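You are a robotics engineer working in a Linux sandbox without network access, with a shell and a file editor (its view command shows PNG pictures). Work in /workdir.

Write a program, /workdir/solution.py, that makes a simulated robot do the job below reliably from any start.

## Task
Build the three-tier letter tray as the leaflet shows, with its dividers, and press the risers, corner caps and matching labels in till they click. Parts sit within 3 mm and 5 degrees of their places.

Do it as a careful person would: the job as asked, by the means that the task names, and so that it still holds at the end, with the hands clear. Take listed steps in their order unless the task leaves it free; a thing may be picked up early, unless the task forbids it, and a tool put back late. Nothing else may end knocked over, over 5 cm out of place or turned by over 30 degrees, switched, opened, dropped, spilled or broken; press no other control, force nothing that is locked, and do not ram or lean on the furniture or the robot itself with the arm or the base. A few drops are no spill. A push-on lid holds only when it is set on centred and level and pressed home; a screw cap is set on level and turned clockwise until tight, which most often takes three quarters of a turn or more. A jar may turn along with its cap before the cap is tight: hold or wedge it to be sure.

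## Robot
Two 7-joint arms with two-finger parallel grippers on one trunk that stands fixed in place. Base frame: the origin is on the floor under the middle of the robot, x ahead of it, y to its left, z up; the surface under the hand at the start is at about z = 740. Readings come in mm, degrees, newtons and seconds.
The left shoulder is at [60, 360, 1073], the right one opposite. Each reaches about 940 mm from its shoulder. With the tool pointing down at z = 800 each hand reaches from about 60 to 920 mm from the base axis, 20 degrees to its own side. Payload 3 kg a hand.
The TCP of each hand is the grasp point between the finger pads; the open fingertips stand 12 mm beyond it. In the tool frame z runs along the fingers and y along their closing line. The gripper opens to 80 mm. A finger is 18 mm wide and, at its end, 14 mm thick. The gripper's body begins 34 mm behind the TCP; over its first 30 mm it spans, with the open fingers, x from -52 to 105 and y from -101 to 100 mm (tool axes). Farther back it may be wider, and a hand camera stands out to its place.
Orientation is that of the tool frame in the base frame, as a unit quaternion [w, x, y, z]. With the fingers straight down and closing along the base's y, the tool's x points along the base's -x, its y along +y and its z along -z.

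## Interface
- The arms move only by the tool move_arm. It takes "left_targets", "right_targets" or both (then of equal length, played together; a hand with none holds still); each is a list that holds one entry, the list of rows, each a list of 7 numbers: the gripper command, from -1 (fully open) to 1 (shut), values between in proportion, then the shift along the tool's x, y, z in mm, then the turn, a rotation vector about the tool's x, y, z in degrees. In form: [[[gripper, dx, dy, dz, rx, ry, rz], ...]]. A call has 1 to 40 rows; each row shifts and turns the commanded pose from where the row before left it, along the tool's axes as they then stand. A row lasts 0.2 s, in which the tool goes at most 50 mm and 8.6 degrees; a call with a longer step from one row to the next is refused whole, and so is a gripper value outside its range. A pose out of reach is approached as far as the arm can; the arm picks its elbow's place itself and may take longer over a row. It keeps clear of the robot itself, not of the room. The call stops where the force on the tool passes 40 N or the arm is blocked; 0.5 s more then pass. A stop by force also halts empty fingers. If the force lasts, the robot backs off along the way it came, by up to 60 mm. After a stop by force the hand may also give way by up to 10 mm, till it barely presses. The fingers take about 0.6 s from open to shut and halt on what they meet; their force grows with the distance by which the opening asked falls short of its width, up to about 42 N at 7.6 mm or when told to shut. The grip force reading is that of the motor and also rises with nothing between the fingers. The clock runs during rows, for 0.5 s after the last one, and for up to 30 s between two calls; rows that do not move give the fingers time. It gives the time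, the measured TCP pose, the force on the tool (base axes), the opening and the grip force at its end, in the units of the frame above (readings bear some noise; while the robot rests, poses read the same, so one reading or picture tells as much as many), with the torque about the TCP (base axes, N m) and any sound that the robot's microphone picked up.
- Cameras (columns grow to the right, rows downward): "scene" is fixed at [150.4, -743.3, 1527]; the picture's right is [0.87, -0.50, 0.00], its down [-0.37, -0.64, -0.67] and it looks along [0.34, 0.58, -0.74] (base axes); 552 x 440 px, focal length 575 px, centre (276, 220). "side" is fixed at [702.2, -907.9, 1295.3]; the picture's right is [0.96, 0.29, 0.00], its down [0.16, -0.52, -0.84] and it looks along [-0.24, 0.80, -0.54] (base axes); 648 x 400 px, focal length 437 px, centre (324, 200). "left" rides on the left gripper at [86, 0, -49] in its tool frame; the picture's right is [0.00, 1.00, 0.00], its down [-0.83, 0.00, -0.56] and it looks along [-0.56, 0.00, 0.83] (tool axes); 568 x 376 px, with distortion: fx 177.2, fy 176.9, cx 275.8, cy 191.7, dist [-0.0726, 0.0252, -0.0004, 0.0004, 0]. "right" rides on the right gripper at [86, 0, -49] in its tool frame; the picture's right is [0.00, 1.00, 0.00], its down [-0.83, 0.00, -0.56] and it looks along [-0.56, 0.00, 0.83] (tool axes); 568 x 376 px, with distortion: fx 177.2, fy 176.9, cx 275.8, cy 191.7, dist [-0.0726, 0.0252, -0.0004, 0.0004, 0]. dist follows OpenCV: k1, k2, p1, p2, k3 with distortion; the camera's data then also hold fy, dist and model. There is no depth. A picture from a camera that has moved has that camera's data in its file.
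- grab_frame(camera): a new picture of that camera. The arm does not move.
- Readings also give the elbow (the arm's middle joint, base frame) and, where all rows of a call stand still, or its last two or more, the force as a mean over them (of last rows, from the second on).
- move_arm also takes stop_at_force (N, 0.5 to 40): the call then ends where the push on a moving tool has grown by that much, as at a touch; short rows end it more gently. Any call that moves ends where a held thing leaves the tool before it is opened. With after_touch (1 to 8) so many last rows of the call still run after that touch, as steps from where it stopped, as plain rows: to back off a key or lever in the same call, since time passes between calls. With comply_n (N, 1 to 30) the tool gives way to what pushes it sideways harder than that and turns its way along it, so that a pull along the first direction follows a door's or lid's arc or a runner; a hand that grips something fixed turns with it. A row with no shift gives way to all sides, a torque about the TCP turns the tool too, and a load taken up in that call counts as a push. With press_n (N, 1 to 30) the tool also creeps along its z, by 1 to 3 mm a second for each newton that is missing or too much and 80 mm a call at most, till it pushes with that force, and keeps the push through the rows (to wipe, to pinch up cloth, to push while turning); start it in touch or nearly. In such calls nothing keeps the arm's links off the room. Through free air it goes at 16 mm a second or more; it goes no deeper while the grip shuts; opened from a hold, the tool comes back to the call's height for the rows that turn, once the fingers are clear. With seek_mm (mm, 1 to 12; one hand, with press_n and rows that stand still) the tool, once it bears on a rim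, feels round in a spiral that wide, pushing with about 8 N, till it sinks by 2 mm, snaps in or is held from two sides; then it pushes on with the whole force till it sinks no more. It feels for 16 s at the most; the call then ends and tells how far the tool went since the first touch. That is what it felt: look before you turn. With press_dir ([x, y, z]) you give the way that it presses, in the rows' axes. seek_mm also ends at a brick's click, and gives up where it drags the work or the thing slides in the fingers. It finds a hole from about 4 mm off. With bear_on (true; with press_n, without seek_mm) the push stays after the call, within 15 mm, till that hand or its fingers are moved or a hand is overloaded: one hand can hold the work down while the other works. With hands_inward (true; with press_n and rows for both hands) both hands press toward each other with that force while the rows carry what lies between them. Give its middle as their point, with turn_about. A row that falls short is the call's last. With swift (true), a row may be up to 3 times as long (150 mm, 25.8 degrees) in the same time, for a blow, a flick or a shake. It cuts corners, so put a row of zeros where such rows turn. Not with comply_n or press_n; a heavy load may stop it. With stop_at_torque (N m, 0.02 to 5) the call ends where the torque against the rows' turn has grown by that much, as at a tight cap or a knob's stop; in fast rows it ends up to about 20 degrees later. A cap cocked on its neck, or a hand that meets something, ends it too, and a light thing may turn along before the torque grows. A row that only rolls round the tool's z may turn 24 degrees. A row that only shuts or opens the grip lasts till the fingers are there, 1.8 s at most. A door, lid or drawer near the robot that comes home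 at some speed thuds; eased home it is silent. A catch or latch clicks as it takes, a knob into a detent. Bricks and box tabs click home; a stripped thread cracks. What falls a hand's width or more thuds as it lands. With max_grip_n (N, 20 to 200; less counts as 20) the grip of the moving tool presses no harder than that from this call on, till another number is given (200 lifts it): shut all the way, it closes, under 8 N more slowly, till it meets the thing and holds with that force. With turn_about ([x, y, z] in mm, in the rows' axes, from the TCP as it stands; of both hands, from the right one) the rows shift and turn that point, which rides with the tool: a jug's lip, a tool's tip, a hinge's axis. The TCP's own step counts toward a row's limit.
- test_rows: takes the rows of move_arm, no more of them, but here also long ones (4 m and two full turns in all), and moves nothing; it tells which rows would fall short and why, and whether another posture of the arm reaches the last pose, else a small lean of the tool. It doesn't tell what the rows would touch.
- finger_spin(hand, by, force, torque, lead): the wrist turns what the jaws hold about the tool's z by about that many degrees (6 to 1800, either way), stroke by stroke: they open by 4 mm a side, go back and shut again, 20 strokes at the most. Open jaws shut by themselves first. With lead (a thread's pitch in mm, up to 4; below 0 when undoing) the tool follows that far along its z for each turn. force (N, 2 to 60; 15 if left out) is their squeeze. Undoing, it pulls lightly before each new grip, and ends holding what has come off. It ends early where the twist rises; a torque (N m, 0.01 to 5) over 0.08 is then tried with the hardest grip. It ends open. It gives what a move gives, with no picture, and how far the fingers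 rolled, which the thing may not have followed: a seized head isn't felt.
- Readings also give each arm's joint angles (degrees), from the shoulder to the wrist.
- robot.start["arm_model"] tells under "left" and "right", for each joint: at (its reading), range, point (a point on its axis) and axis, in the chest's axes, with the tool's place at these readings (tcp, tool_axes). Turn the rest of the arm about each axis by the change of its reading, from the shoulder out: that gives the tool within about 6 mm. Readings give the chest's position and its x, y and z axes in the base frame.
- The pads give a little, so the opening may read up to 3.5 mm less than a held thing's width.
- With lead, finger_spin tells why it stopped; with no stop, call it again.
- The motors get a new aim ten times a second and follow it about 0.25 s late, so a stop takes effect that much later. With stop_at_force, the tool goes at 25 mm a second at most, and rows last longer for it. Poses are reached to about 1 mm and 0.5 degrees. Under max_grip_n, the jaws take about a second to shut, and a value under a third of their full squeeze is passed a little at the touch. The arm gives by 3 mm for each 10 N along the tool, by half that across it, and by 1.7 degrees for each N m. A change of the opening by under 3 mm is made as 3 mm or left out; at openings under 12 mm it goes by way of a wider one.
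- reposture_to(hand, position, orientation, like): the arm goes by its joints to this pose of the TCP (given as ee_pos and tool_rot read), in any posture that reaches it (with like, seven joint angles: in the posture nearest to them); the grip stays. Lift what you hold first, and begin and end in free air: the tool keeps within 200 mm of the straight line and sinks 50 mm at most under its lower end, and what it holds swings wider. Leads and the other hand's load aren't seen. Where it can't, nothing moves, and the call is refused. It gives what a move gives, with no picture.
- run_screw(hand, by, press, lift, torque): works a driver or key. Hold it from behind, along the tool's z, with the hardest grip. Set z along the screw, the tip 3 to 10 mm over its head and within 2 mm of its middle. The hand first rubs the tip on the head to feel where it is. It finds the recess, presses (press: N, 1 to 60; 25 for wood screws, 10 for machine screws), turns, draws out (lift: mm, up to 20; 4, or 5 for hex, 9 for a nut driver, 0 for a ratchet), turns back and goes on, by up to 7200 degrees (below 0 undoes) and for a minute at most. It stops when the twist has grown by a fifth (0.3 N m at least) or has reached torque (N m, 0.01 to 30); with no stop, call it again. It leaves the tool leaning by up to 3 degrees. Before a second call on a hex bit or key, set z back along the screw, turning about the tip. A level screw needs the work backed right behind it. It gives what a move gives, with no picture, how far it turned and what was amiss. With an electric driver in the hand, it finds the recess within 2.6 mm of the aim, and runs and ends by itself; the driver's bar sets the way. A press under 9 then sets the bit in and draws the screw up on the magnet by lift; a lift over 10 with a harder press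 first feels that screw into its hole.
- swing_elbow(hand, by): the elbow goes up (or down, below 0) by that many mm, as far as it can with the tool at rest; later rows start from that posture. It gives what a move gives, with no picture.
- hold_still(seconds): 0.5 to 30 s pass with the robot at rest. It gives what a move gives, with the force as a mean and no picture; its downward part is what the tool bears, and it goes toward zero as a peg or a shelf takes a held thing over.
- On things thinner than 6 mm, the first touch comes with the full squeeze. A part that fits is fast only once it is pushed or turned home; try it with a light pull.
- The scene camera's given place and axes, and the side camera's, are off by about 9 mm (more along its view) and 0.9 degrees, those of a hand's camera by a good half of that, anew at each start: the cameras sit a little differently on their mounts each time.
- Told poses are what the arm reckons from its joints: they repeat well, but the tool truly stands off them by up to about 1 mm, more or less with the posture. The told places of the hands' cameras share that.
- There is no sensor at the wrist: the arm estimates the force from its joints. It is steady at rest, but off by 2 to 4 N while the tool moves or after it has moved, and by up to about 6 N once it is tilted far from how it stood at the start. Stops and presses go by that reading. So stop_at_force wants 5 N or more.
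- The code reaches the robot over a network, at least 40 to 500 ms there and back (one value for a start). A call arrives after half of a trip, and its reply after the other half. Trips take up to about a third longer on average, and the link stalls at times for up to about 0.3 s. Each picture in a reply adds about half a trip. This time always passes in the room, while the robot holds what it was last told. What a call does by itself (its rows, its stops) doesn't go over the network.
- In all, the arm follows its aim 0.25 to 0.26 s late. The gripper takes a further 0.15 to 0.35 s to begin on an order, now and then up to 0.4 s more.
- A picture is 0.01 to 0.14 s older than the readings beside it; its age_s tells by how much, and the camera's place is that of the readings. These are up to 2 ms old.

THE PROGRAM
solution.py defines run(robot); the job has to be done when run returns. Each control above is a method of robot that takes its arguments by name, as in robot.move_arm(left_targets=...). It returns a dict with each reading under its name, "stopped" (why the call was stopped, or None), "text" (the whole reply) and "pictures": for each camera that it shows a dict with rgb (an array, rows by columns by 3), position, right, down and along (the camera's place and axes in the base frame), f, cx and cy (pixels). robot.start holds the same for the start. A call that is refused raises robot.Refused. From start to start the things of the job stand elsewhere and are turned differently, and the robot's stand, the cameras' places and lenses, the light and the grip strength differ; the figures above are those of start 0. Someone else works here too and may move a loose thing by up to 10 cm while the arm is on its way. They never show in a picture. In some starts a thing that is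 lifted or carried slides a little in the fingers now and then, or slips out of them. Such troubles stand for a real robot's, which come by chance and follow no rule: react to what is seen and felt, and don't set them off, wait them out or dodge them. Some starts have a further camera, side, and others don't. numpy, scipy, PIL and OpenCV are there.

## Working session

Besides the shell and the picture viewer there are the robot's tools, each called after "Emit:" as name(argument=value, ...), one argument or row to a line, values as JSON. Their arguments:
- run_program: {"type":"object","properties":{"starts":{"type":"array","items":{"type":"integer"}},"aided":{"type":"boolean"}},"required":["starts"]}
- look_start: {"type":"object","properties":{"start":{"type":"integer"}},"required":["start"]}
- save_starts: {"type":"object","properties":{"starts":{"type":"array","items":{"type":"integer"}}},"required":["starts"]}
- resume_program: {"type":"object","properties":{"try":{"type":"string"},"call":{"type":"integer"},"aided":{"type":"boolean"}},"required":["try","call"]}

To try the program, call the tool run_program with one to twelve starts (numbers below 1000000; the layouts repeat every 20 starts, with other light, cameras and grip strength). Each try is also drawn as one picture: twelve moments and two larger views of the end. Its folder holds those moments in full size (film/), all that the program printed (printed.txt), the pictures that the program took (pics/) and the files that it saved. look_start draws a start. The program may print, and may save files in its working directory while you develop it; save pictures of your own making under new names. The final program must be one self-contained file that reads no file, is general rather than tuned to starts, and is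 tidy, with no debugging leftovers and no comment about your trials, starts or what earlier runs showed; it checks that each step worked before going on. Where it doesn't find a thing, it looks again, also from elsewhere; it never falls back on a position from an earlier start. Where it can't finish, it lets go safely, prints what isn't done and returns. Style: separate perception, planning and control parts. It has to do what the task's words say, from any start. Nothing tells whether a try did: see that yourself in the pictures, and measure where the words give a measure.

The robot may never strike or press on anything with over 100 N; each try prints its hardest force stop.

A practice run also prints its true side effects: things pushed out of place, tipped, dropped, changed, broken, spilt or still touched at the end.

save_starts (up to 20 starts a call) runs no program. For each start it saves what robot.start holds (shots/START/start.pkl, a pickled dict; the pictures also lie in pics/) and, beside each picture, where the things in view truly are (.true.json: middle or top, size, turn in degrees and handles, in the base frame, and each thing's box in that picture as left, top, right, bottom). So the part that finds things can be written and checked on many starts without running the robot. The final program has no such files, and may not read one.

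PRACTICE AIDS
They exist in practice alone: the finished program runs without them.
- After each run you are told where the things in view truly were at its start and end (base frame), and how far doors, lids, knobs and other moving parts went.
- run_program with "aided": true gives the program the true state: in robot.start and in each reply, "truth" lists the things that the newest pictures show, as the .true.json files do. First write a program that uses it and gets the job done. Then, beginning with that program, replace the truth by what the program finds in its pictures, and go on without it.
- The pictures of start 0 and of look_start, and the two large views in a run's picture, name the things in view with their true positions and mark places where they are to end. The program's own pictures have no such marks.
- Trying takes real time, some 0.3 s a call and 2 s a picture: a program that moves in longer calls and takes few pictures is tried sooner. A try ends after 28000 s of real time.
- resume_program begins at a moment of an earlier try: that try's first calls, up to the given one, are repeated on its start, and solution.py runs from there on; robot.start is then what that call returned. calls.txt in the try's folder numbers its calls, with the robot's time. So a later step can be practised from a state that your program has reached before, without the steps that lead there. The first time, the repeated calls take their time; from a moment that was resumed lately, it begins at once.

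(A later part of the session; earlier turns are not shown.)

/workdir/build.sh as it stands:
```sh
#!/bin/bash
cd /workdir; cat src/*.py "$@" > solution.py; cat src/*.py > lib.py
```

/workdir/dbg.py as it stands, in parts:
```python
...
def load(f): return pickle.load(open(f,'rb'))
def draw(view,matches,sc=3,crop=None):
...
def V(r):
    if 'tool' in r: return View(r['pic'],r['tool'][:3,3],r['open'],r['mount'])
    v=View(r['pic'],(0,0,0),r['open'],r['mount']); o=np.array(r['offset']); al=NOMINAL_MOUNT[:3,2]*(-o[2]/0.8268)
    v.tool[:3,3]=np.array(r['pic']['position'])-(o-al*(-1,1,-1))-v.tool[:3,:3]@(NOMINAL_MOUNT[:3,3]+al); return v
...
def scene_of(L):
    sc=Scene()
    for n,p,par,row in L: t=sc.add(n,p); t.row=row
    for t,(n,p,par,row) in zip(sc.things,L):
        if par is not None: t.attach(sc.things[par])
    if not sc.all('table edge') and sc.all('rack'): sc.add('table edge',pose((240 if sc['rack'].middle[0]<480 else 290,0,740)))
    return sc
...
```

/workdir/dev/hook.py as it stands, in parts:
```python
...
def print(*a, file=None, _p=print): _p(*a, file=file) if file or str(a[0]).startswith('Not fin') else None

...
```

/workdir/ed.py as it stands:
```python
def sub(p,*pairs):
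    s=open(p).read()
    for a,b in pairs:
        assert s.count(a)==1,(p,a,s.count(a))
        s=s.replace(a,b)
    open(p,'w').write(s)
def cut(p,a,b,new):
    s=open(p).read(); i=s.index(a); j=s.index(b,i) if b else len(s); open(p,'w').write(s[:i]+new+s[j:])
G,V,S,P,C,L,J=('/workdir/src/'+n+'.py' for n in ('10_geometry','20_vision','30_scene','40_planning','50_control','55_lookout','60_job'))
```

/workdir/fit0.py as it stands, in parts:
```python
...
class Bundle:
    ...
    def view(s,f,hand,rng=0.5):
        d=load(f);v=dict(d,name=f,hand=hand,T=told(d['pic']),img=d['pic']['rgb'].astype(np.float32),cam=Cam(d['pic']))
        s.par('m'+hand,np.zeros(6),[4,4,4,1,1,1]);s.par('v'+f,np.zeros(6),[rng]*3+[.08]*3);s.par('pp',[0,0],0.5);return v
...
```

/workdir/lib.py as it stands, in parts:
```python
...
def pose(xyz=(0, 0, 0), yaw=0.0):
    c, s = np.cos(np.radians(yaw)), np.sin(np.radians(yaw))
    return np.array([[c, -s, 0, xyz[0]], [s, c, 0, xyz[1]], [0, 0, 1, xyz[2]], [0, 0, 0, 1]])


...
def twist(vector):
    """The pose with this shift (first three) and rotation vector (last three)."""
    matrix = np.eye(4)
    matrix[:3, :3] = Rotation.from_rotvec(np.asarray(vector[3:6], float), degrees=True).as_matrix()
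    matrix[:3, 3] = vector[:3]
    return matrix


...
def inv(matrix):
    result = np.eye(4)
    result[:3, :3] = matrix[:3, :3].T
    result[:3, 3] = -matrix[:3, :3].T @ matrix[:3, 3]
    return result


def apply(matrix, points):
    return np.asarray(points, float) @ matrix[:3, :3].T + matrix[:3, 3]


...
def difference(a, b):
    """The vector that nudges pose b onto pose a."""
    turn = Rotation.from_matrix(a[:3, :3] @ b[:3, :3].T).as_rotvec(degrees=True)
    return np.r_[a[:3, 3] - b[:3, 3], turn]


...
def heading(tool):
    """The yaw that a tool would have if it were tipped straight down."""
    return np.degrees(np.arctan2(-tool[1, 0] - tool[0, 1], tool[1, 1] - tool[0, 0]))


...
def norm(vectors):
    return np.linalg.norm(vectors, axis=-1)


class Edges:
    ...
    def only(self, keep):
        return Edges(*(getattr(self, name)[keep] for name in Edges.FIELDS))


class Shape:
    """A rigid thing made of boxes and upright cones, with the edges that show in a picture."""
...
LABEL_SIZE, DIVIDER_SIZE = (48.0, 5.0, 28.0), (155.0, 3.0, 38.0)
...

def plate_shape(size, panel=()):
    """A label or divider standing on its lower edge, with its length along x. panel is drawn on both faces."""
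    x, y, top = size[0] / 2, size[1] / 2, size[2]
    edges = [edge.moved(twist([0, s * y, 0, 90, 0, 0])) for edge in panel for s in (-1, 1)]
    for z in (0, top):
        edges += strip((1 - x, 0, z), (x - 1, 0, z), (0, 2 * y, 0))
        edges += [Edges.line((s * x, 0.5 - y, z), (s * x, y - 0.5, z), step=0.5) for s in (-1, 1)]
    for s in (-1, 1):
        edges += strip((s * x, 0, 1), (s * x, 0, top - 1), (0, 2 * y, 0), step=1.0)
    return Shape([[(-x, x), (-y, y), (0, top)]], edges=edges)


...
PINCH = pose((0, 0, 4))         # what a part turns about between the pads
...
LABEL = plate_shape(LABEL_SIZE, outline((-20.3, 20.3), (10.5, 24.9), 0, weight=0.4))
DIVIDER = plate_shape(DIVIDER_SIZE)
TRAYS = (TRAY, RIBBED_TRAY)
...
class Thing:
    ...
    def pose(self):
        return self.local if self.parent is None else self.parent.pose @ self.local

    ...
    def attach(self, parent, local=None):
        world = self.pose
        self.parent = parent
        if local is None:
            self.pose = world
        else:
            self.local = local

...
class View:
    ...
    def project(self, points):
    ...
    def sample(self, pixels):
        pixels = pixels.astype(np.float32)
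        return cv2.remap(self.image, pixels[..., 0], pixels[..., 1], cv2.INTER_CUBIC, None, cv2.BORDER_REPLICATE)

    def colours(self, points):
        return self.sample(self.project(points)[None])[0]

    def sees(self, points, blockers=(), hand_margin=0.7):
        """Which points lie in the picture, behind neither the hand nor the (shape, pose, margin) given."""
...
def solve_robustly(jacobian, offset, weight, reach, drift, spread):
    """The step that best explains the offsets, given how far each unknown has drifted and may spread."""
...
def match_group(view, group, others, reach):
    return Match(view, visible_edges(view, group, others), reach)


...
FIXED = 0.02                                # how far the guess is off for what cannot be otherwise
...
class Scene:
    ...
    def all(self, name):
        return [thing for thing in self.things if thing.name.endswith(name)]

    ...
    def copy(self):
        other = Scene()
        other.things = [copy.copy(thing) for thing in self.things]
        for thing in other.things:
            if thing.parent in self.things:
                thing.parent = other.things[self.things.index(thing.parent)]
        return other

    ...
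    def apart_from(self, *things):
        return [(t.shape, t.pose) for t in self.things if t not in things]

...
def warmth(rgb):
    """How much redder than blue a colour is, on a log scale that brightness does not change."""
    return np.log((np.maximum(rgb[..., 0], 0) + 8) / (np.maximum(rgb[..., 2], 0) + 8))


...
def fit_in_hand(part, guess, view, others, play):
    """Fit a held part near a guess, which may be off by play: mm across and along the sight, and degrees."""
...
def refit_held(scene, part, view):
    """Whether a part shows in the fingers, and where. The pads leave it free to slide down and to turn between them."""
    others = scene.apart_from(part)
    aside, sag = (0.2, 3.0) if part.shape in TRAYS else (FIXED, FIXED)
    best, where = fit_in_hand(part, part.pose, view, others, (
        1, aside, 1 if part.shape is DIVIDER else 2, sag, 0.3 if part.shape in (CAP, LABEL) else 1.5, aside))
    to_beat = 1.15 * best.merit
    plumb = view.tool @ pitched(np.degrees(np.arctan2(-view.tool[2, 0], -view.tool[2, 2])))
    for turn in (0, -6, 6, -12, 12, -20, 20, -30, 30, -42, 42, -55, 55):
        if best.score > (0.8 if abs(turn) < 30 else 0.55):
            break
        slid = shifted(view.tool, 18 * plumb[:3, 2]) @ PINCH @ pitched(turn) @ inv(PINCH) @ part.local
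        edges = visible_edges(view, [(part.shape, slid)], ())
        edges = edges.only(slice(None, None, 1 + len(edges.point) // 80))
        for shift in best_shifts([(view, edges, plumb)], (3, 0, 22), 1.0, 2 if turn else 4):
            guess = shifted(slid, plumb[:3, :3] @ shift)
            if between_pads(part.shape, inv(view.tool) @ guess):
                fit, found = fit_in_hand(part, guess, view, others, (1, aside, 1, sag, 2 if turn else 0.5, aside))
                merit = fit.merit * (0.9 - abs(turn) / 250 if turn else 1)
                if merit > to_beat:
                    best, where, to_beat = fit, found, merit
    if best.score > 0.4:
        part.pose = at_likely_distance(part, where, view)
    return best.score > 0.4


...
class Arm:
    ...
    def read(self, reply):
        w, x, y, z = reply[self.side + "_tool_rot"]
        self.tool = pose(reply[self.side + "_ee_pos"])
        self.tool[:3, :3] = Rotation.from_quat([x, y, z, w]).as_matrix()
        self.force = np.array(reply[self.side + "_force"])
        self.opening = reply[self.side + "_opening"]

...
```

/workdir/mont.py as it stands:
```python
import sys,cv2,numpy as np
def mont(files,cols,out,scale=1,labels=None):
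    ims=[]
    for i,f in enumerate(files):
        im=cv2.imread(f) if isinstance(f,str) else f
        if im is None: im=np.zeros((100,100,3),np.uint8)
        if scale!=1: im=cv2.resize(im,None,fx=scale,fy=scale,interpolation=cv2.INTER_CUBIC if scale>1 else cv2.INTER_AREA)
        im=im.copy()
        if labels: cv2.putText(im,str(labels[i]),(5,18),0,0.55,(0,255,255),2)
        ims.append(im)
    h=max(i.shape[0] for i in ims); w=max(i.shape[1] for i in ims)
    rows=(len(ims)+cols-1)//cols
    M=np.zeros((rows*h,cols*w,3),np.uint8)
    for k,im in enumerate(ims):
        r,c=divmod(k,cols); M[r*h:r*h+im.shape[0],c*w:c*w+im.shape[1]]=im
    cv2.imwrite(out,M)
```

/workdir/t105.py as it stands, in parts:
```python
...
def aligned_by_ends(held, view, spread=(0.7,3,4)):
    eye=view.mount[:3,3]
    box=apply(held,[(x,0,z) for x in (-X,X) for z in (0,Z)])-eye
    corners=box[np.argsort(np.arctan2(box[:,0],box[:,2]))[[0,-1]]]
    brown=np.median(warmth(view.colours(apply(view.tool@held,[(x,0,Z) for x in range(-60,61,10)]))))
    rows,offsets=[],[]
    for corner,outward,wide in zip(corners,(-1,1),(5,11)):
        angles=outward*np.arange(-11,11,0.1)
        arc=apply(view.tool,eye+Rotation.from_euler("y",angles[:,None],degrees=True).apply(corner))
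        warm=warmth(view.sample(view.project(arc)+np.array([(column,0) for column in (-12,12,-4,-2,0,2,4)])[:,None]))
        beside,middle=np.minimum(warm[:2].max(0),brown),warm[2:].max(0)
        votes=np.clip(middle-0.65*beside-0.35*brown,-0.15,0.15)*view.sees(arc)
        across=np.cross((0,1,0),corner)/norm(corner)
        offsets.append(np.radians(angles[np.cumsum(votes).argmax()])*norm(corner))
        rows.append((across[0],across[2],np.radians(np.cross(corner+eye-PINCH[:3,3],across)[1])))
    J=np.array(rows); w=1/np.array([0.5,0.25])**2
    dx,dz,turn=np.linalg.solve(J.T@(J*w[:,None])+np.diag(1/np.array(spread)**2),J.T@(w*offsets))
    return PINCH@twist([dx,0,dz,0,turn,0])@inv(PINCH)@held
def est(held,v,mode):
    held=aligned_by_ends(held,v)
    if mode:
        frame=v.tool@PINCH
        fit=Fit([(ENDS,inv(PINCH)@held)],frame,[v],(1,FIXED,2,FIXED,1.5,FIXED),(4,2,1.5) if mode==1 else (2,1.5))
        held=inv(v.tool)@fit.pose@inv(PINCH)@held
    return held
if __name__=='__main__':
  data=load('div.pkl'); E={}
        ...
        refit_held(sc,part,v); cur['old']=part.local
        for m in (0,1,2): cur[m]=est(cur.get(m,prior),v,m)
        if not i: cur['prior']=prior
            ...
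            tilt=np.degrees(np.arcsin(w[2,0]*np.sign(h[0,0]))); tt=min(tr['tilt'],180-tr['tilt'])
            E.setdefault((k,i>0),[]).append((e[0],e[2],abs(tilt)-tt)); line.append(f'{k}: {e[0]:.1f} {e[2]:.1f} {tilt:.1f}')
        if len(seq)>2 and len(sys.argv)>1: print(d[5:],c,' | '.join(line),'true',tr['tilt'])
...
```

View /workdir/v/a.png

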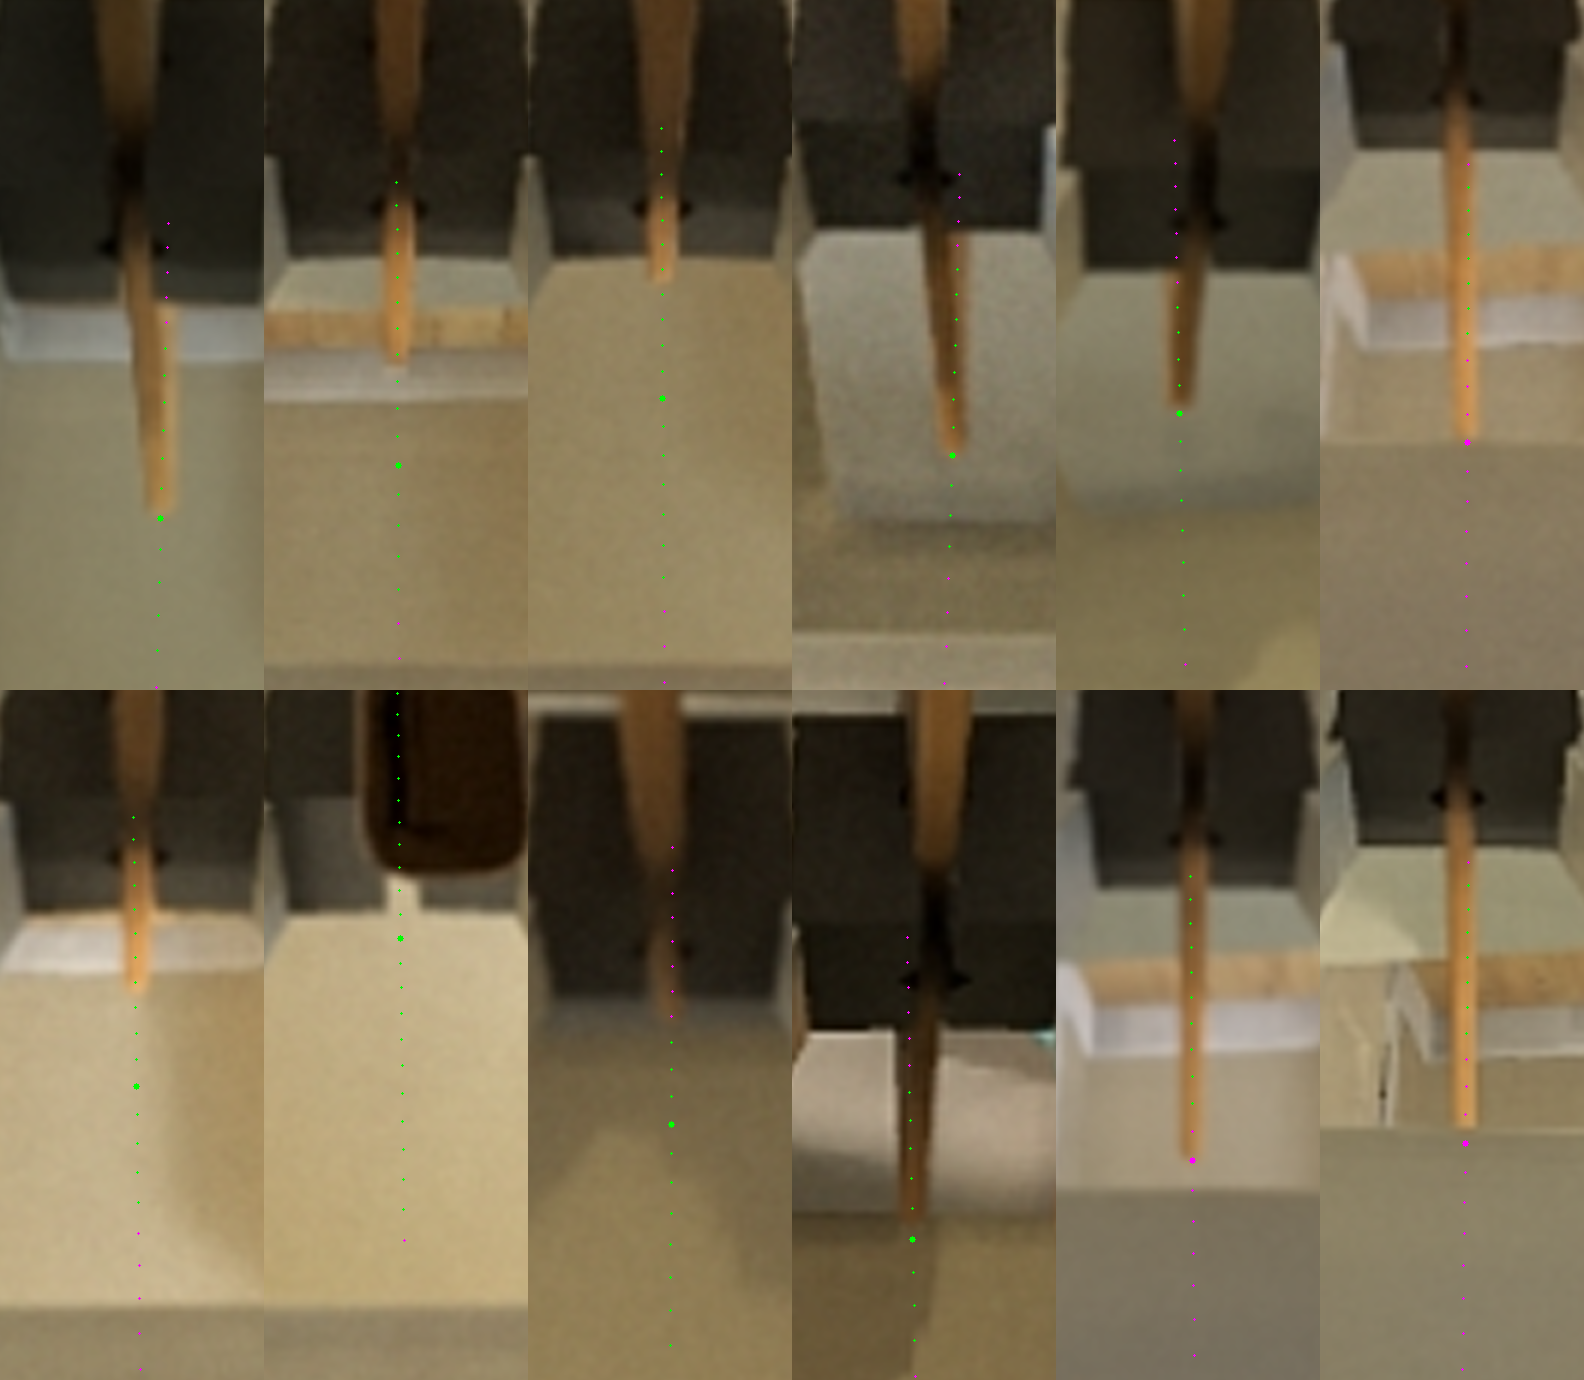

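```bash
cd /workdir && python3 - <<'E'
s=open('t105.py').read()
s=s.replace("np.minimum(warm[:2].max(0),brown)","np.minimum(warm[:2].min(0),brown)")
s=s.replace("angles[np.cumsum(votes).argmax()]","angles[np.argmax(np.cumsum(votes)-0.05*np.abs(angles))]")
a=s.index("def est("); b=s.index("if __name__")
s=s[:a]+'''def shape_with(w,long=1):
    e=DIVIDER.edges.only(slice(None)); end=np.abs(e.tangent[:,1])>0.1
    e.weight=e.weight*np.where(end,w,long)
    return Shape(DIVIDER.boxes,edges=[e])
MODES={0:None,1:(shape_with(4),0.3,1,1.5),2:(shape_with(4),0.3,3,2),3:(shape_with(8),0.3,3,2),4:(shape_with(4,0.3),0.5,3,2)}
def est(held,v,mode,others):
    held=aligned_by_ends(held,v)
    if mode:
        sh,aside,along,turn=MODES[mode]
        class P: shape=sh
        P.parent=type('A',(),{'pose':v.tool})
        fit,w=fit_in_hand(P,v.tool@held,v,others,(1,aside,along,FIXED,turn,aside))
        held=inv(v.tool)@w
    return held
'''+s[b:]
s=s.replace("for m in (0,1,2): cur[m]=est(cur.get(m,prior),v,m)","for m in MODES: cur[m]=est(cur.get(m,prior),v,m,sc.apart_from(part))")
open('t105.py','w').write(s)
E
OMP_NUM_THREADS=1 python3 t105.py 1 | cut -c1-150 | awk 'NR%2==0 || /mean/'
```

```text
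031_start322 809 old: 2.1 0.2 7.6 | 0: 0.3 -3.7 7.4 | 1: -0.1 0.6 10.4 | 2: -0.2 0.7 10.6 | 3: -0.2 1.1 10.8 | 4: -0.1 -1.3 9.0 true 10
031_start322 840 old: 0.9 2.4 4.6 | 0: 6.2 -12.3 -0.6 | 1: 0.8 0.2 7.5 | 2: 0.8 0.3 7.4 | 3: 1.6 -0.9 6.0 | 4: 4.1 -6.3 2.2 true 10
033_start432 582 old: 1.8 1.6 -4.3 | 0: -1.0 1.0 0.6 | 1: -1.1 2.3 -1.9 | 2: -1.7 3.9 -2.3 | 3: -1.9 3.1 0.3 | 4: -1.4 1.5 0.8 | prior: -1.1 0.0 -0.3 
033_start432 609 old: 0.3 1.3 0.6 | 0: -0.4 0.8 3.7 | 1: -0.8 3.6 1.1 | 2: -1.7 6.3 0.5 | 3: -1.7 6.0 1.5 | 4: -0.8 2.8 2.4 true 3
033_start446 719 old: 0.0 -4.7 9.9 | 0: 0.3 -4.2 6.1 | 1: 0.0 -3.0 7.3 | 2: -0.0 -2.9 7.3 | 3: 0.2 -4.1 6.4 | 4: 0.2 -4.1 6.4 true 9
033_start455 661 old: 0.1 -2.5 -1.6 | 0: -0.9 -1.2 -0.8 | 1: -1.0 -1.4 -0.9 | 2: -1.0 -1.4 -0.9 | 3: -1.0 -1.4 -0.8 | 4: -1.0 -1.3 -0.8 | prior: -1.1 
033_start455 697 old: 1.1 0.3 7.5 | 0: -0.4 -4.8 6.1 | 1: -0.6 0.1 9.7 | 2: -0.6 -0.3 9.4 | 3: -0.6 0.1 9.6 | 4: -0.6 -2.0 8.1 true 9
033_start455 727 old: 1.2 1.2 3.3 | 0: 6.5 -12.3 -3.7 | 1: 1.8 -1.4 4.4 | 2: 1.8 -1.4 4.4 | 3: 1.8 -1.4 4.4 | 4: 4.9 -8.2 -0.4 true 10
033_start455 760 old: 0.7 -1.0 9.9 | 0: 9.1 4.8 -33.6 | 1: 9.1 6.9 -32.9 | 2: 7.3 7.8 -30.5 | 3: 8.6 7.8 -32.4 | 4: 9.6 5.0 -35.7 true 10
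034_start423 815 old: 0.4 -1.8 0.2 | 0: -0.3 -0.5 1.4 | 1: -0.6 -0.8 0.7 | 2: -0.6 -0.8 0.7 | 3: -0.7 -0.8 0.7 | 4: -0.7 -0.8 0.7 true 1
034_start463 663 old: 0.7 -1.0 -0.1 | 0: -0.6 -0.1 0.2 | 1: -0.4 -0.9 -0.1 | 2: -0.3 -0.9 -0.1 | 3: -0.4 -0.8 0.0 | 4: -0.5 -0.7 0.1 | prior: -0.8 0.5
034_start463 686 old: 1.9 -3.5 2.0 | 0: -0.9 -1.3 3.1 | 1: -0.8 -1.6 2.9 | 2: -0.8 -1.6 2.9 | 3: -0.8 -2.1 2.5 | 4: -0.8 -2.1 2.5 true 4
034_start463 708 old: 2.6 -3.7 0.5 | 0: -0.7 -1.5 1.3 | 1: -0.4 -2.6 0.9 | 2: -0.4 -2.6 0.9 | 3: -0.3 -3.6 0.1 | 4: -0.4 -2.5 1.0 true 2
034_start463 736 old: 3.9 -1.4 1.8 | 0: -0.0 -2.8 3.7 | 1: 0.3 -3.9 3.0 | 2: 0.4 -4.0 2.9 | 3: 0.4 -4.9 2.2 | 4: 0.3 -4.0 2.9 true 6
034_start463 759 old: 3.6 0.8 1.0 | 0: -0.1 -4.6 2.7 | 1: 0.8 -5.9 1.9 | 2: 0.8 -5.9 1.9 | 3: 1.2 -7.4 0.8 | 4: 0.8 -5.9 1.9 true 5
034_start463 787 old: 4.3 2.4 0.4 | 0: 0.7 -4.3 2.3 | 1: 1.1 -4.6 2.1 | 2: 1.1 -4.6 2.1 | 3: 1.5 -6.3 0.9 | 4: 1.2 -5.1 1.7 true 5
034_start463 814 old: 4.0 2.1 -0.2 | 0: 1.2 -5.6 1.1 | 1: 0.9 -4.0 3.3 | 2: 0.9 -4.0 3.3 | 3: 2.2 -8.2 0.3 | 4: 1.8 -7.1 0.9 true 5
034_start463 838 old: 2.8 2.9 2.6 | 0: 1.7 -5.9 0.5 | 1: 0.9 -1.6 2.5 | 2: 1.4 -3.9 3.0 | 3: 2.9 -8.2 -0.3 | 4: 2.7 -7.4 0.1 true 8
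035_start471 609 old: 1.6 -1.7 -0.1 | 0: 0.2 0.7 0.5 | 1: -0.2 2.8 -0.5 | 2: -1.1 5.5 -1.3 | 3: -1.2 5.5 -1.3 | 4: 0.1 2.0 -0.3 true 0
035_start478 567 old: -4.7 1.5 -0.2 | 0: -1.1 0.6 -0.4 | 1: -1.2 -0.3 -1.0 | 2: -1.2 -0.3 -1.0 | 3: -1.2 -0.4 -1.0 | 4: -1.2 -0.4 -1.0 | prior: -1.8 5
035_start478 590 old: -5.4 -1.6 -2.2 | 0: -2.2 5.1 -0.1 | 1: -1.1 1.0 -3.1 | 2: -1.1 0.9 -3.2 | 3: -1.1 0.7 -3.4 | 4: -1.1 0.9 -3.2 true 4
035_start478 612 old: -7.4 -3.8 -0.5 | 0: -1.9 6.7 1.9 | 1: -1.3 0.9 -2.8 | 2: -1.3 0.8 -2.8 | 3: -1.3 0.8 -2.8 | 4: -1.3 1.0 -2.7 true 3
035_start478 638 old: -9.0 -7.1 -0.6 | 0: -1.1 7.4 2.2 | 1: -0.9 0.6 -3.1 | 2: -0.9 0.6 -3.1 | 3: -0.9 0.6 -3.2 | 4: -0.9 0.7 -3.1 true 4
035_start478 658 old: -10.0 -7.8 -0.3 | 0: -0.9 7.8 2.7 | 1: -0.7 0.7 -2.9 | 2: -0.7 0.7 -2.9 | 3: -0.7 0.7 -2.9 | 4: -0.7 0.7 -2.9 true 4
035_start478 686 old: -10.4 -9.2 -0.0 | 0: -1.5 7.1 2.5 | 1: -1.3 0.1 -3.2 | 2: -1.3 0.1 -3.2 | 3: -1.3 0.1 -3.2 | 4: -1.3 0.0 -3.3 true 4
('old', False) 103 mean [-0.04 -0.82  0.41] sd [0.8  1.04 0.65] max [4.71 6.99 4.26]
(0, False) 103 mean [-0.43  0.18  0.46] sd [1.09 3.1  1.69] max [10.25 30.07 16.99]
(1, False) 103 mean [-0.44  0.03  0.44] sd [1.15 2.98 1.7 ] max [10.91 28.81 17.13]
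(2, False) 103 mean [-0.47  0.07  0.47] sd [1.31 3.11 1.71] max [12.61 29.44 17.21]
(3, False) 103 mean [-0.48  0.05  0.45] sd [1.31 3.12 1.7 ] max [12.61 29.44 17.21]
(4, False) 103 mean [-0.47  0.02  0.42] sd [1.17 3.06 1.64] max [11.22 29.73 16.61]
('prior', False) 103 mean [-0.39  0.15  0.04] sd [0.63 1.37 0.37] max [2.48 8.74 2.64]
('old', True) 49 mean [-0.68 -1.83 -2.25] sd [4.46 3.14 1.89] max [11.35  9.23  6.73]
(0, True) 49 mean [ 0.47 -0.79 -1.43] sd [2.59 5.57 4.58] max [10.57 12.32 23.55]
(1, True) 49 mean [ 0.04 -0.36 -0.86] sd [1.65 2.93 4.24] max [ 9.12  9.   22.92]
(2, True) 49 mean [-0.1  -0.09 -0.95] sd [1.5  3.58 3.93] max [ 7.28 10.68 20.53]
(3, True) 49 mean [ 0.12 -0.82 -1.19] sd [1.83 4.26 4.41] max [ 8.63  9.91 22.41]
(4, True) 49 mean [ 0.48 -1.68 -1.28] sd [2.22 3.6  4.82] max [ 9.57  8.16 25.73]
```

```bash
cd /workdir && python3 - <<'E'
s=open('t105.py').read()
s=s.replace("    brown=np.median(warmth(view.colours(apply(view.tool@held,[(x,0,Z) for x in range(-60,61,10)]))))\n","")
s=s.replace("        beside,middle=np.minimum(warm[:2].min(0),brown),warm[2:].max(0)\n","        beside,middle=warm[:2].min(0),warm[2:].max(0); brown=np.percentile(middle,90)\n")
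s=s.replace("MODES={0:None,1:(shape_with(4),0.3,1,1.5),2:(shape_with(4),0.3,3,2),3:(shape_with(8),0.3,3,2),4:(shape_with(4,0.3),0.5,3,2)}","MODES={0:None,1:(shape_with(4),0.3,1,1.5),2:(shape_with(2),0.3,1,1.5),3:(shape_with(1),0.3,1,1.5)}")
s=s.replace("            E.setdefault","            if k==1 and (abs(e[0])>2 or abs(e[2])>5): print('   OUT',d,c,e,tilt,tt)\n            E.setdefault")
open('t105.py','w').write(s)
E
OMP_NUM_THREADS=1 python3 t105.py | cut -c1-150; cat > t107.py <<'E'
from dbg import *
ims=[draw(V(load(f'runs/033_start455/v{c:04d}.pkl')),[],2,(190,0,370,376)) for c in (710,727,740,760)]
cv2.imwrite('v/a.png',np.hstack(ims))
E
python3 t107.py; awk '/\[ *70[0-9]\]/,/\[ *77[0-9]\]/' runs/033_start455/log.txt | cut -c1-150 | head -24
```

```text
   OUT runs/031_start322 858 [2.16 0.72 3.68] 1.6471986751058212 10
   OUT runs/031_start336 1682 [-10.91 139.83  28.81] 20.12966785860918 3
   OUT runs/033_start446 738 [ 3.18 -0.2  -4.79] -0.6629446437138788 9
   OUT runs/033_start455 740 [1.77 0.54 9.05] -17.418016876150645 9
   OUT runs/033_start455 760 [9.16 0.84 6.65] -33.343063804066944 10
   OUT runs/034_start463 736 [ 0.8   0.14 -6.02] 1.4128491881183678 6
   OUT runs/034_start463 750 [ 0.3   0.14 -5.78] 2.4691812630777403 6
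   OUT runs/034_start463 759 [ 0.92 -0.09 -6.3 ] 1.6127495695818013 5
   OUT runs/034_start463 773 [ 0.95  0.04 -5.52] 0.6201970384312804 4
('old', False) 103 mean [-0.04 -0.82  0.41] sd [0.8  1.04 0.65] max [4.71 6.99 4.26]
(0, False) 103 mean [-0.37  0.09  0.49] sd [1.09 3.11 1.69] max [10.25 30.07 16.99]
(1, False) 103 mean [-0.45  0.01  0.43] sd [1.15 2.98 1.7 ] max [10.91 28.81 17.13]
(2, False) 103 mean [-0.39 -0.03  0.44] sd [1.17 2.99 1.7 ] max [10.91 28.81 17.13]
(3, False) 103 mean [-0.27 -0.18  0.5 ] sd [1.21 3.04 1.71] max [10.91 28.81 17.13]
('prior', False) 103 mean [-0.39  0.15  0.04] sd [0.63 1.37 0.37] max [2.48 8.74 2.64]
('old', True) 49 mean [-0.68 -1.83 -2.25] sd [4.46 3.14 1.89] max [11.35  9.23  6.73]
(0, True) 49 mean [ 0.66 -1.04 -1.53] sd [2.65 5.81 4.63] max [10.69 13.24 23.64]
(1, True) 49 mean [ 0.03 -0.47 -0.87] sd [1.65 3.08 4.28] max [ 9.16  9.05 23.34]
(2, True) 49 mean [ 0.07 -0.29 -0.58] sd [1.71 2.81 4.2 ] max [ 9.19  9.03 23.64]
(3, True) 49 mean [ 0.82 -0.25 -0.88] sd [2.12 2.73 4.27] max [ 9.33  9.01 23.55]
[703]   touch [ 0.76 -0.06 28.1 ] -> [ 1.71 -0.09 19.49] lean 11 True yaw 0.15 0.22 T [ 0.15  0.13 -0.19]
[705]   press (8,) False [ 1.56 -0.23 13.2 ]
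[707]   press (8,) False [ 1.22 -0.29 13.19]
[710]   held divider [ 4.72  0.02 -2.08 -0.05  8.22 -0.08] 0.52 137 0.84 True
[710]   refit cream tray [-0.16 -0.15  0.    0.    0.   -0.02] 0.69 764
[718]   touch [-0.87 -0.18 27.38] -> [-0.78 -0.18 24.28] lean 19 True yaw -0.38 -0.38 T [-0.    0.37 -0.05]
[720]   press (8,) False [-0.68  0.22 18.57]
[722]   press (8,) False [-0.38  0.32 14.97]
[724]   press (8,) False [-0.53 -0.03 14.57]
[727]   held divider [ 2.01  0.12 -0.83  0.03  3.06  0.14] 0.48 107 0.54 True
[727]   refit cream tray [0.31 0.3  0.   0.   0.   0.05] 0.70 576
[733]   touch [-0.35  0.79 27.85] -> [-0.44  0.69 18.55] lean 22 True yaw -0.36 -0.36 T [0.04 0.   0.12]
[735]   press (8,) False [-0.1   0.44 14.75]
[737]   press (8,) False [ 0.07  0.   14.75]
[740]   held divider [ 4.06 -0.06  0.5   0.02  7.8  -0.04] 0.14 30 0.75 True
[740]   refit cream tray [ 0.1  -0.06  0.    0.    0.    0.13] 0.68 531
[751]   touch [-0.17 -1.15 27.48] -> [-0.5  -0.16 23.78] lean 31 True yaw -0.25 -0.25 T [ 0.08 -0.11 -0.08]
[753]   press (8,) False [ 0.34 -0.29 17.56]
[755]   press (8,) False [ 0.25 -0.51 12.86]
[757]   press (8,) False [-0.1  -0.67 12.77]
[760]   held divider [ 4.38  0.04 -3.43 -0.06  9.35 -0.01] 0.14 20 0.88 True
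[760]   refit cream tray [-0.18 -0.25  0.    0.    0.   -0.18] 0.70 498
[766]   touch [ 1.17 -0.33 27.71] -> [ 2.35 -0.86  0.43] lean 40 True yaw 0.11 0.08 T [ 0.21  0.13 -0.07]
[768]   press (8,) False [ 2.29 -1.09  0.43]
```

View /workdir/v/a.png

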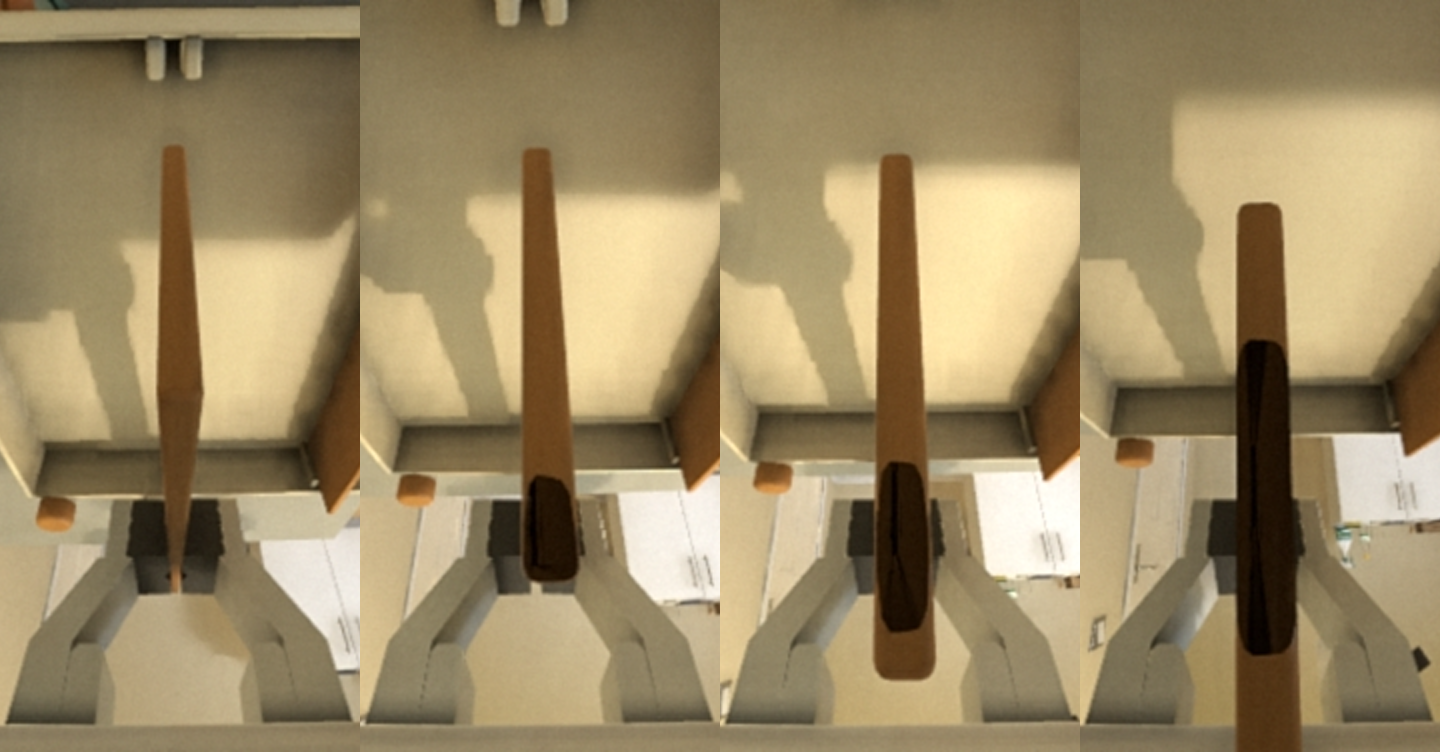

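```bash
cd /workdir && cp -r src src_v8 && grep -n "class Edges" -A48 src/10_geometry.py | sed -n 8,60p | grep -n "def \|FIELDS" ; grep -n "def strip" -A8 src/10_geometry.py; grep -n "def at_likely_distance" -A12 src/30_scene.py; grep -n "refit_held\|fit_in_hand" src/*.py dev/hook.py; grep -n "^def holds" -A14 src/40_planning.py; sed -n 204,218p src/40_planning.py
```

```text
1:110-    FIELDS = ("point", "tangent", "dark", "twin", "weight")
3:112-    def __init__(self, point, tangent, dark=(0, 0, 0), twin=(0, 0, 0), weight=1.0):
10:119-    def join(parts):
11:120-        return Edges(*(np.concatenate([getattr(p, name) for p in parts]) for name in Edges.FIELDS))
14:123-    def line(a, b, step=1.5, **kind):
20:129-    def ring(centre, radius, span=(0, 360), hole=False, step=1.0, **kind):
28:137-    def moved(self, matrix):
33:142-    def only(self, keep):
34:143-        return Edges(*(getattr(self, name)[keep] for name in Edges.FIELDS))
40:149-    def __init__(self, boxes=(), cones=(), edges=()):
244:def strip(a, b, across, **kind):
245-    """Both edges of a narrow face whose middle runs from a to b."""
246-    half = np.array(across, float) / 2
247-    return [Edges.line(a + s * half, b + s * half, twin=-2 * s * half, **kind) for s in (-1, 1)]
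248-
249-
250-# A tray's origin is under the middle of its floor, and its label pocket is at -y.
251-TRAY_HEIGHT, TRAY_FLOOR, TEAL_FEET = 30.0, 2.5, 2.0
252-WALL_X, WALL_Y, WALL = 79.6, 109.3, 2.7
288:def at_likely_distance(part, where, view):
289-    """One view hardly tells how far off a small part is: it has stayed near where it was, or has slid straight down."""
290-    if part.shape not in (RISER, CAP, LABEL):
291-        return where
292-    pinched = (inv(part.local) @ PINCH)[:3, 3]
293-    moved = apply(where, pinched) - apply(part.pose, pinched)
294-    sight = apply(where, part.shape.middle) - view.camera[:3, 3]
295-    weights = np.array([1, 1, 0.05 if norm(np.cross(moved, sight)) > 1.5 * norm(sight) else 1])
296-    return shifted(where, -sight * (moved @ (weights * sight)) / (sight @ (weights * sight)))
297-
298-
299-def refit_held(scene, part, view):
300-    """Whether a part shows in the fingers, and where. The pads leave it free to slide down and to turn between them."""
src/30_scene.py:279:def fit_in_hand(part, guess, view, others, play):
src/30_scene.py:299:def refit_held(scene, part, view):
src/30_scene.py:303:    best, where = fit_in_hand(part, part.pose, view, others, (
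src/30_scene.py:316:                fit, found = fit_in_hand(part, guess, view, others, (1, aside, 1, sag, 2 if turn else 0.5, aside))
src/30_scene.py:327:    scores = [fit_in_hand(riser, way, view, scene.apart_from(riser), np.ones(6))[0].score
src/60_job.py:90:        if not refit_held(self.scene, part, view):
src/60_job.py:100:        fit, where = fit_in_hand(part, part.pose, view, [(fingers(round(giver.opening)), giver.tool)], (1, 1, 1, 1, 1, 1))
src/60_job.py:143:            if not refit_held(self.scene, part, view) or by_ends and mismatch(LABEL, before, part.local) > 1.3:
src/60_job.py:224:            if refit_held(self.scene, part, arm.look()) and height() < 2:
dev/hook.py:44:@wrap_(G, 'fit_in_hand')
dev/hook.py:46:@wrap_(G, 'refit_held')
166:def holds(width, tips, yaws, pitches=(0,), spots=((0, 0),), rests=None, cost=0.0):
167-    """Holds over some spots, with the fingertips down to the height tips, on a part that stands or rests like this."""
168-    found = []
169-    for rest, spot, yaw, pitch in itertools.product(rests or [SELF], spots, yaws, pitches):
170-        depth = FINGER_TIP * np.cos(np.radians(pitch)) + PAD_X * abs(np.sin(np.radians(pitch)))
171-        opening = width + (12 if width < 25 else 8)
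172-        tool = rest @ tool_pose((*spot, tips + depth), yaw, pitch)
173-        found.append(Hold(tool, width, 2.5 if rests else 1.5, opening, cost, not rests))
174-    return found
175-
176-
177-def rough_holds(part):
178-    """Ways to pinch a stray from above however it lies, good only for moving it. The jaws turn it as they shut."""
179-    found = []
180-    for yaw in ALL_ROUND:
          + holds(6.3, -7, ALONG, (0,), [(-11, 0)], ON_SIDE, cost=1)
          + holds(6.3, 0.5, ALL_ROUND, rests=ON_HEAD, cost=1)
          + holds(16.7, -9, ALL_ROUND, LEANS, rests=ON_HEAD)
          + holds(16.7, -6, ALONG, LEANS, [(5, 0)], ON_SIDE) + holds(18.0, -6, ACROSS, LEANS, [(2, 0)], ON_SIDE, cost=2)
          + holds(16.7, -5, ALONG, LEANS, [(5, 0)], ASKEW) + holds(18.0, -5, ACROSS, LEANS, [(4, 0)], ASKEW, cost=3)),
    LABEL: (holds(4.1, 13, ALONG, LEANS) + holds(4.1, 13, ALONG, LEANS, [(-10, 0), (10, 0)], cost=2)
            + holds(47.0, 13, ACROSS, cost=8) + holds(47.0, 17, ACROSS, cost=9)
            + holds(47.0, -1.5, ALONG, (0,), [(2, 0), (6, 0), (14, 0)], ON_FACE)
            + holds(27.0, -1.5, ACROSS, (0,), [(14, 0)], ON_FACE)
            + holds(4.1, -9, ALONG, rests=ON_HEAD) + holds(4.1, 14, ALONG, (0,), [(10, 0)], ON_END)),
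    DIVIDER: (holds(2.3, 24, ALONG, LEANS) + holds(2.3, 24, ALONG, (0,), [(-25, 0), (25, 0)], cost=2)
              + holds(37.0, -0.5, ACROSS, (0,), [(19, -58), (19, 0), (19, 58)], ON_FACE)),
}
SYMMETRY = {RISER: ALL_ROUND, CAP: ALL_ROUND, LABEL: ALONG, DIVIDER: ALONG, TRAY: (0,), RIBBED_TRAY: (0,)}
```

```bash
cd /workdir && cat > e1.py <<'E'
from ed import *
sub(G,("def plate_shape(size, panel=()):","def plate_shape(size, panel=(), ends_weight=1.0):"),
 ("(s * x, y - 0.5, z), step=0.5) for","(s * x, y - 0.5, z), 0.5, weight=ends_weight) for"),
 ("DIVIDER = plate_shape(DIVIDER_SIZE)","DIVIDER = plate_shape(DIVIDER_SIZE, ends_weight=4.0)"))
sub(S,('''def refit_held(scene, part, view):
''','''def lined_up_by_ends(divider, view):
    """The pose of a divider that is seen edge on, as a brown streak: its two ends tell how it has slid and turned."""
    eye = view.mount[:3, 3]
    corners = apply(divider.local, [(s * DIVIDER.high[0], 0, z) for s in (-1, 1) for z in (0, DIVIDER.high[2])]) - eye
    order = np.argsort(np.arctan2(corners[:, 0], corners[:, 2]))
    slopes, offsets = [], []
    for corner, outward in zip(corners[order[[0, -1]]], (-1, 1)):
        angles = outward * np.arange(-11, 11, 0.1)
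        arc = apply(view.tool, eye + Rotation.from_euler("y", angles[:, None], degrees=True).apply(corner))
        warm = warmth(view.sample(view.project(arc) + np.array([[(column, 0)] for column in (-12, 12, -4, -2, 0, 2, 4)])))
        beside, middle = warm[:2].min(0), warm[2:].max(0)
        votes = np.clip(middle - 0.65 * beside - 0.35 * np.percentile(middle, 90), -0.15, 0.15) * view.sees(arc)
        offsets.append(np.radians(angles[np.argmax(np.cumsum(votes) - 0.05 * np.abs(angles))]) * norm(corner))
        across = np.cross((0, 1, 0), corner) / norm(corner)
        slopes.append((across[0], across[2], np.radians(np.cross(eye + corner - PINCH[:3, 3], across)[1])))
    dx, dz, turn = solve_robustly(np.array(slopes), np.array(offsets), np.array([1, 4]), np.inf, 0, (0.7, 3, 4))
    return view.tool @ PINCH @ twist([dx, 0, dz, 0, turn, 0]) @ inv(PINCH) @ divider.local


def refit_held(scene, part, view):
'''),
('''    others = scene.apart_from(part)
    aside, sag = (0.2, 3.0) if part.shape in TRAYS else (FIXED, FIXED)
    best, where = fit_in_hand(part, part.pose, view, others, (
''','''    others, edge_on = scene.apart_from(part), part.shape is DIVIDER and abs(part.local[1, 1]) > 0.9
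    aside, sag = (0.2, 3.0) if part.shape in TRAYS else (0.3 if edge_on else FIXED, FIXED)
    best, where = fit_in_hand(part, lined_up_by_ends(part, view) if edge_on else part.pose, view, others, (
'''))
E
python3 e1.py && ./build.sh dev/hook.py && cat > t108.py <<'E'
from dbg import *
import sys
data=load('div.pkl'); E={}
for seq in data:
    cur=None
    for i,(d,c,r,t) in enumerate(seq):
        sc=scene_of(r['scene']); v=V(r)
        part=min(sc.all('divider'),key=lambda p:norm(p.middle-v.tool[:3,3]))
        class A: pose=v.tool
        part.attach(A); prior=part.local.copy()
        if cur is not None: part.local=cur
        tr=min((x for x in r['truth'] if 'divider' in x['name']),key=lambda x:norm(x['centre']-part.middle))
        if norm(tr['centre']-part.middle)>50: continue
        ok=refit_held(sc,part,v); cur=part.local
        e=pose(yaw=heading(v.tool))[:3,:3].T@(part.middle-tr['centre']); u=difference(cur,prior)
        tilt=np.degrees(np.arcsin(part.pose[2,0]*np.sign(cur[0,0]))); tt=min(tr['tilt'],180-tr['tilt'])
        E.setdefault(i>0,[]).append((*e,abs(tilt)-tt,*u))
        if not ok or abs(e[0])>1.8 or abs(e[2])>4 or abs(u[1])>0.4 and not i: print(d[5:],c,i,ok,e,round(tilt,1),tt,u,t and round(t))
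for k,e in E.items(): e=np.array(e); print(k,len(e),'\nmean',e.mean(0),'\nsd',e.std(0),'\nmax',np.abs(e).max(0))
E
OMP_NUM_THREADS=1 python3 t108.py
```

```text
033_start432 609 2 True [-0.97 -0.21  4.05] 1.0 3 [ 3.23  0.09 -2.15  0.09  1.23  0.  ] 4
033_start455 727 4 True [ 0.12 -0.44 -4.47] 12.4 10 [ 7.54  0.1   2.81  0.4  12.22 -0.07] 19
034_start463 736 6 True [ 0.8   0.14 -6.02] 1.4 6 [ 3.63 -0.17  2.62  0.28  1.28 -0.08] 17
034_start463 750 7 True [ 0.3   0.14 -5.78] 2.5 6 [ 4.75 -0.14  3.57  0.28  2.4  -0.04] 19
034_start463 759 8 True [ 0.92 -0.09 -6.3 ] 1.6 5 [ 4.24 -0.18  5.35  0.31  1.54 -0.13] 22
034_start463 773 9 True [ 0.95  0.04 -5.52] 0.6 4 [ 3.96 -0.11  6.28  0.28  0.84 -0.12] 21
034_start463 800 11 True [-0.18  0.47 -4.04] 4.0 6 [ 5.67 -0.14  5.38  0.37  4.03 -0.16] 20
034_start463 838 14 True [ 2.69  0.35 -7.86] 1.7 8 [ 3.38 -0.03  9.79  0.17  1.63 -0.18] 19
034_start463 889 0 True [-0.4   0.1  -4.66] -0.0 1 [ 1.25 -0.32  4.99 -0.44 -0.01  0.27] 0
034_start465 600 0 True [ 0.3   0.31 -7.02] -0.4 0 [-1.11  0.42  7.02  0.12 -0.41 -0.1 ] 0
035_start471 618 2 True [-1.57  0.51  4.31] -1.0 0 [ 2.1   0.29 -6.11  0.3  -0.87 -0.16] -2
035_start475 616 0 True [ 0.42  1.06 -8.86] 0.5 0 [-0.61  0.47  8.95 -0.    0.28 -0.  ] 1
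False 102 
mean [-0.33 -0.01 -0.46  0.26 -0.07  0.    0.69  0.02  0.04 -0.01] 
sd [0.5  0.43 1.45 0.41 0.38 0.12 1.51 0.13 0.42 0.1 ] 
max [1.45 1.16 8.86 2.26 1.25 0.47 8.95 0.44 2.39 0.27]
True 49 
mean [-0.28  0.01 -1.05 -1.01  1.34 -0.04 -1.35  0.13  2.42 -0.04] 
sd [0.81 0.33 2.65 1.54 5.   0.13 4.37 0.15 4.71 0.09] 
max [ 2.69  0.75  7.86  6.29  9.25  0.29 10.35  0.4  12.22  0.29]
```

```bash
cd /workdir && cat > t109.py <<'E'
from dbg import *
data=load('div.pkl'); ims=[]; S=[]
for seq in data:
    d,c,r,t=seq[0]
    sc=scene_of(r['scene']); v=V(r)
    part=min(sc.all('divider'),key=lambda p:norm(p.middle-v.tool[:3,3]))
    class A: pose=v.tool
    part.attach(A); prior=part.local.copy()
    g=lined_up_by_ends(part,v); f,w=fit_in_hand(part,g,v,sc.apart_from(part),(1,.3,1,FIXED,1.5,.3)); S.append(f.score)
    refit_held(sc,part,v)
    if abs(difference(part.local,prior)[2])>2.5:
        tr=min((x for x in r['truth'] if 'divider' in x['name']),key=lambda x:norm(x['centre']-part.middle))
        print(d,c,difference(inv(v.tool)@g,prior),difference(inv(v.tool)@w,prior),round(f.score,2),difference(part.local,prior)[[0,2,4]],'true dz',round((apply(v.tool@prior,DIVIDER.middle)-tr['centre'])[2],1))
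        x=int(v.project(v.tool[:3,3])[0]); ims+=[draw(v,[match_group(v,[(DIVIDER,p)],(),1.5)],3,(x-20,75,x+20,375)) for p in (w,part.pose)]
print(np.percentile(S,[0,5,25,50,75]))
cv2.imwrite('v/a.png',np.hstack(ims))
E
OMP_NUM_THREADS=1 python3 t109.py
```

```text
runs/031_start336 1682 [ 19.42  -0.   -39.93  -0.    20.35   0.  ] [ 20.11  -0.06 -38.68  -0.18  20.49   0.03] 0.34 [ 3.21 -2.78  0.23] true dz -8.7
runs/031_start339 1153 [ 1.04 -0.    2.04 -0.    2.39 -0.  ] [ 1.17  0.14  2.57  0.35  2.39 -0.21] 0.82 [1.17 2.57 2.39] true dz 5.1
runs/034_start463 889 [ 2.31  0.   -2.93 -0.    1.69  0.  ] [ 1.73  0.11 -0.07 -0.38 -0.75  0.2 ] 0.7 [ 1.25  4.99 -0.01] true dz 0.3
runs/034_start465 600 [-0.33  0.    0.73 -0.   -0.32 -0.  ] [-0.68  0.05  1.17  0.18 -0.83 -0.14] 0.55 [-1.11  7.02 -0.41] true dz 0.0
runs/035_start475 616 [-0.32  0.    0.96 -0.   -0.27  0.  ] [-0.11 -0.05  0.19  0.23 -0.14 -0.16] 0.68 [-0.61  8.95  0.28] true dz 0.1
runs/035_start476 578 [ 0.12 -0.    1.54  0.    0.68 -0.  ] [ 0.18 -0.15  2.94  0.17  0.4  -0.14] 0.87 [0.18 2.94 0.4 ] true dz 3.7
runs/035_start476 615 [-0.    0.    3.78  0.    0.73 -0.  ] [ 0.32  0.03  3.8   0.09  0.75 -0.08] 0.87 [0.32 3.8  0.75] true dz 3.6
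runs/035_start478 567 [-0.68  0.    5.24  0.   -0.09  0.  ] [-0.76  0.06  6.13  0.12 -0.72 -0.09] 0.91 [-0.76  6.13 -0.72] true dz 5.8
[0.34 0.7  0.83 0.87 0.92]
```

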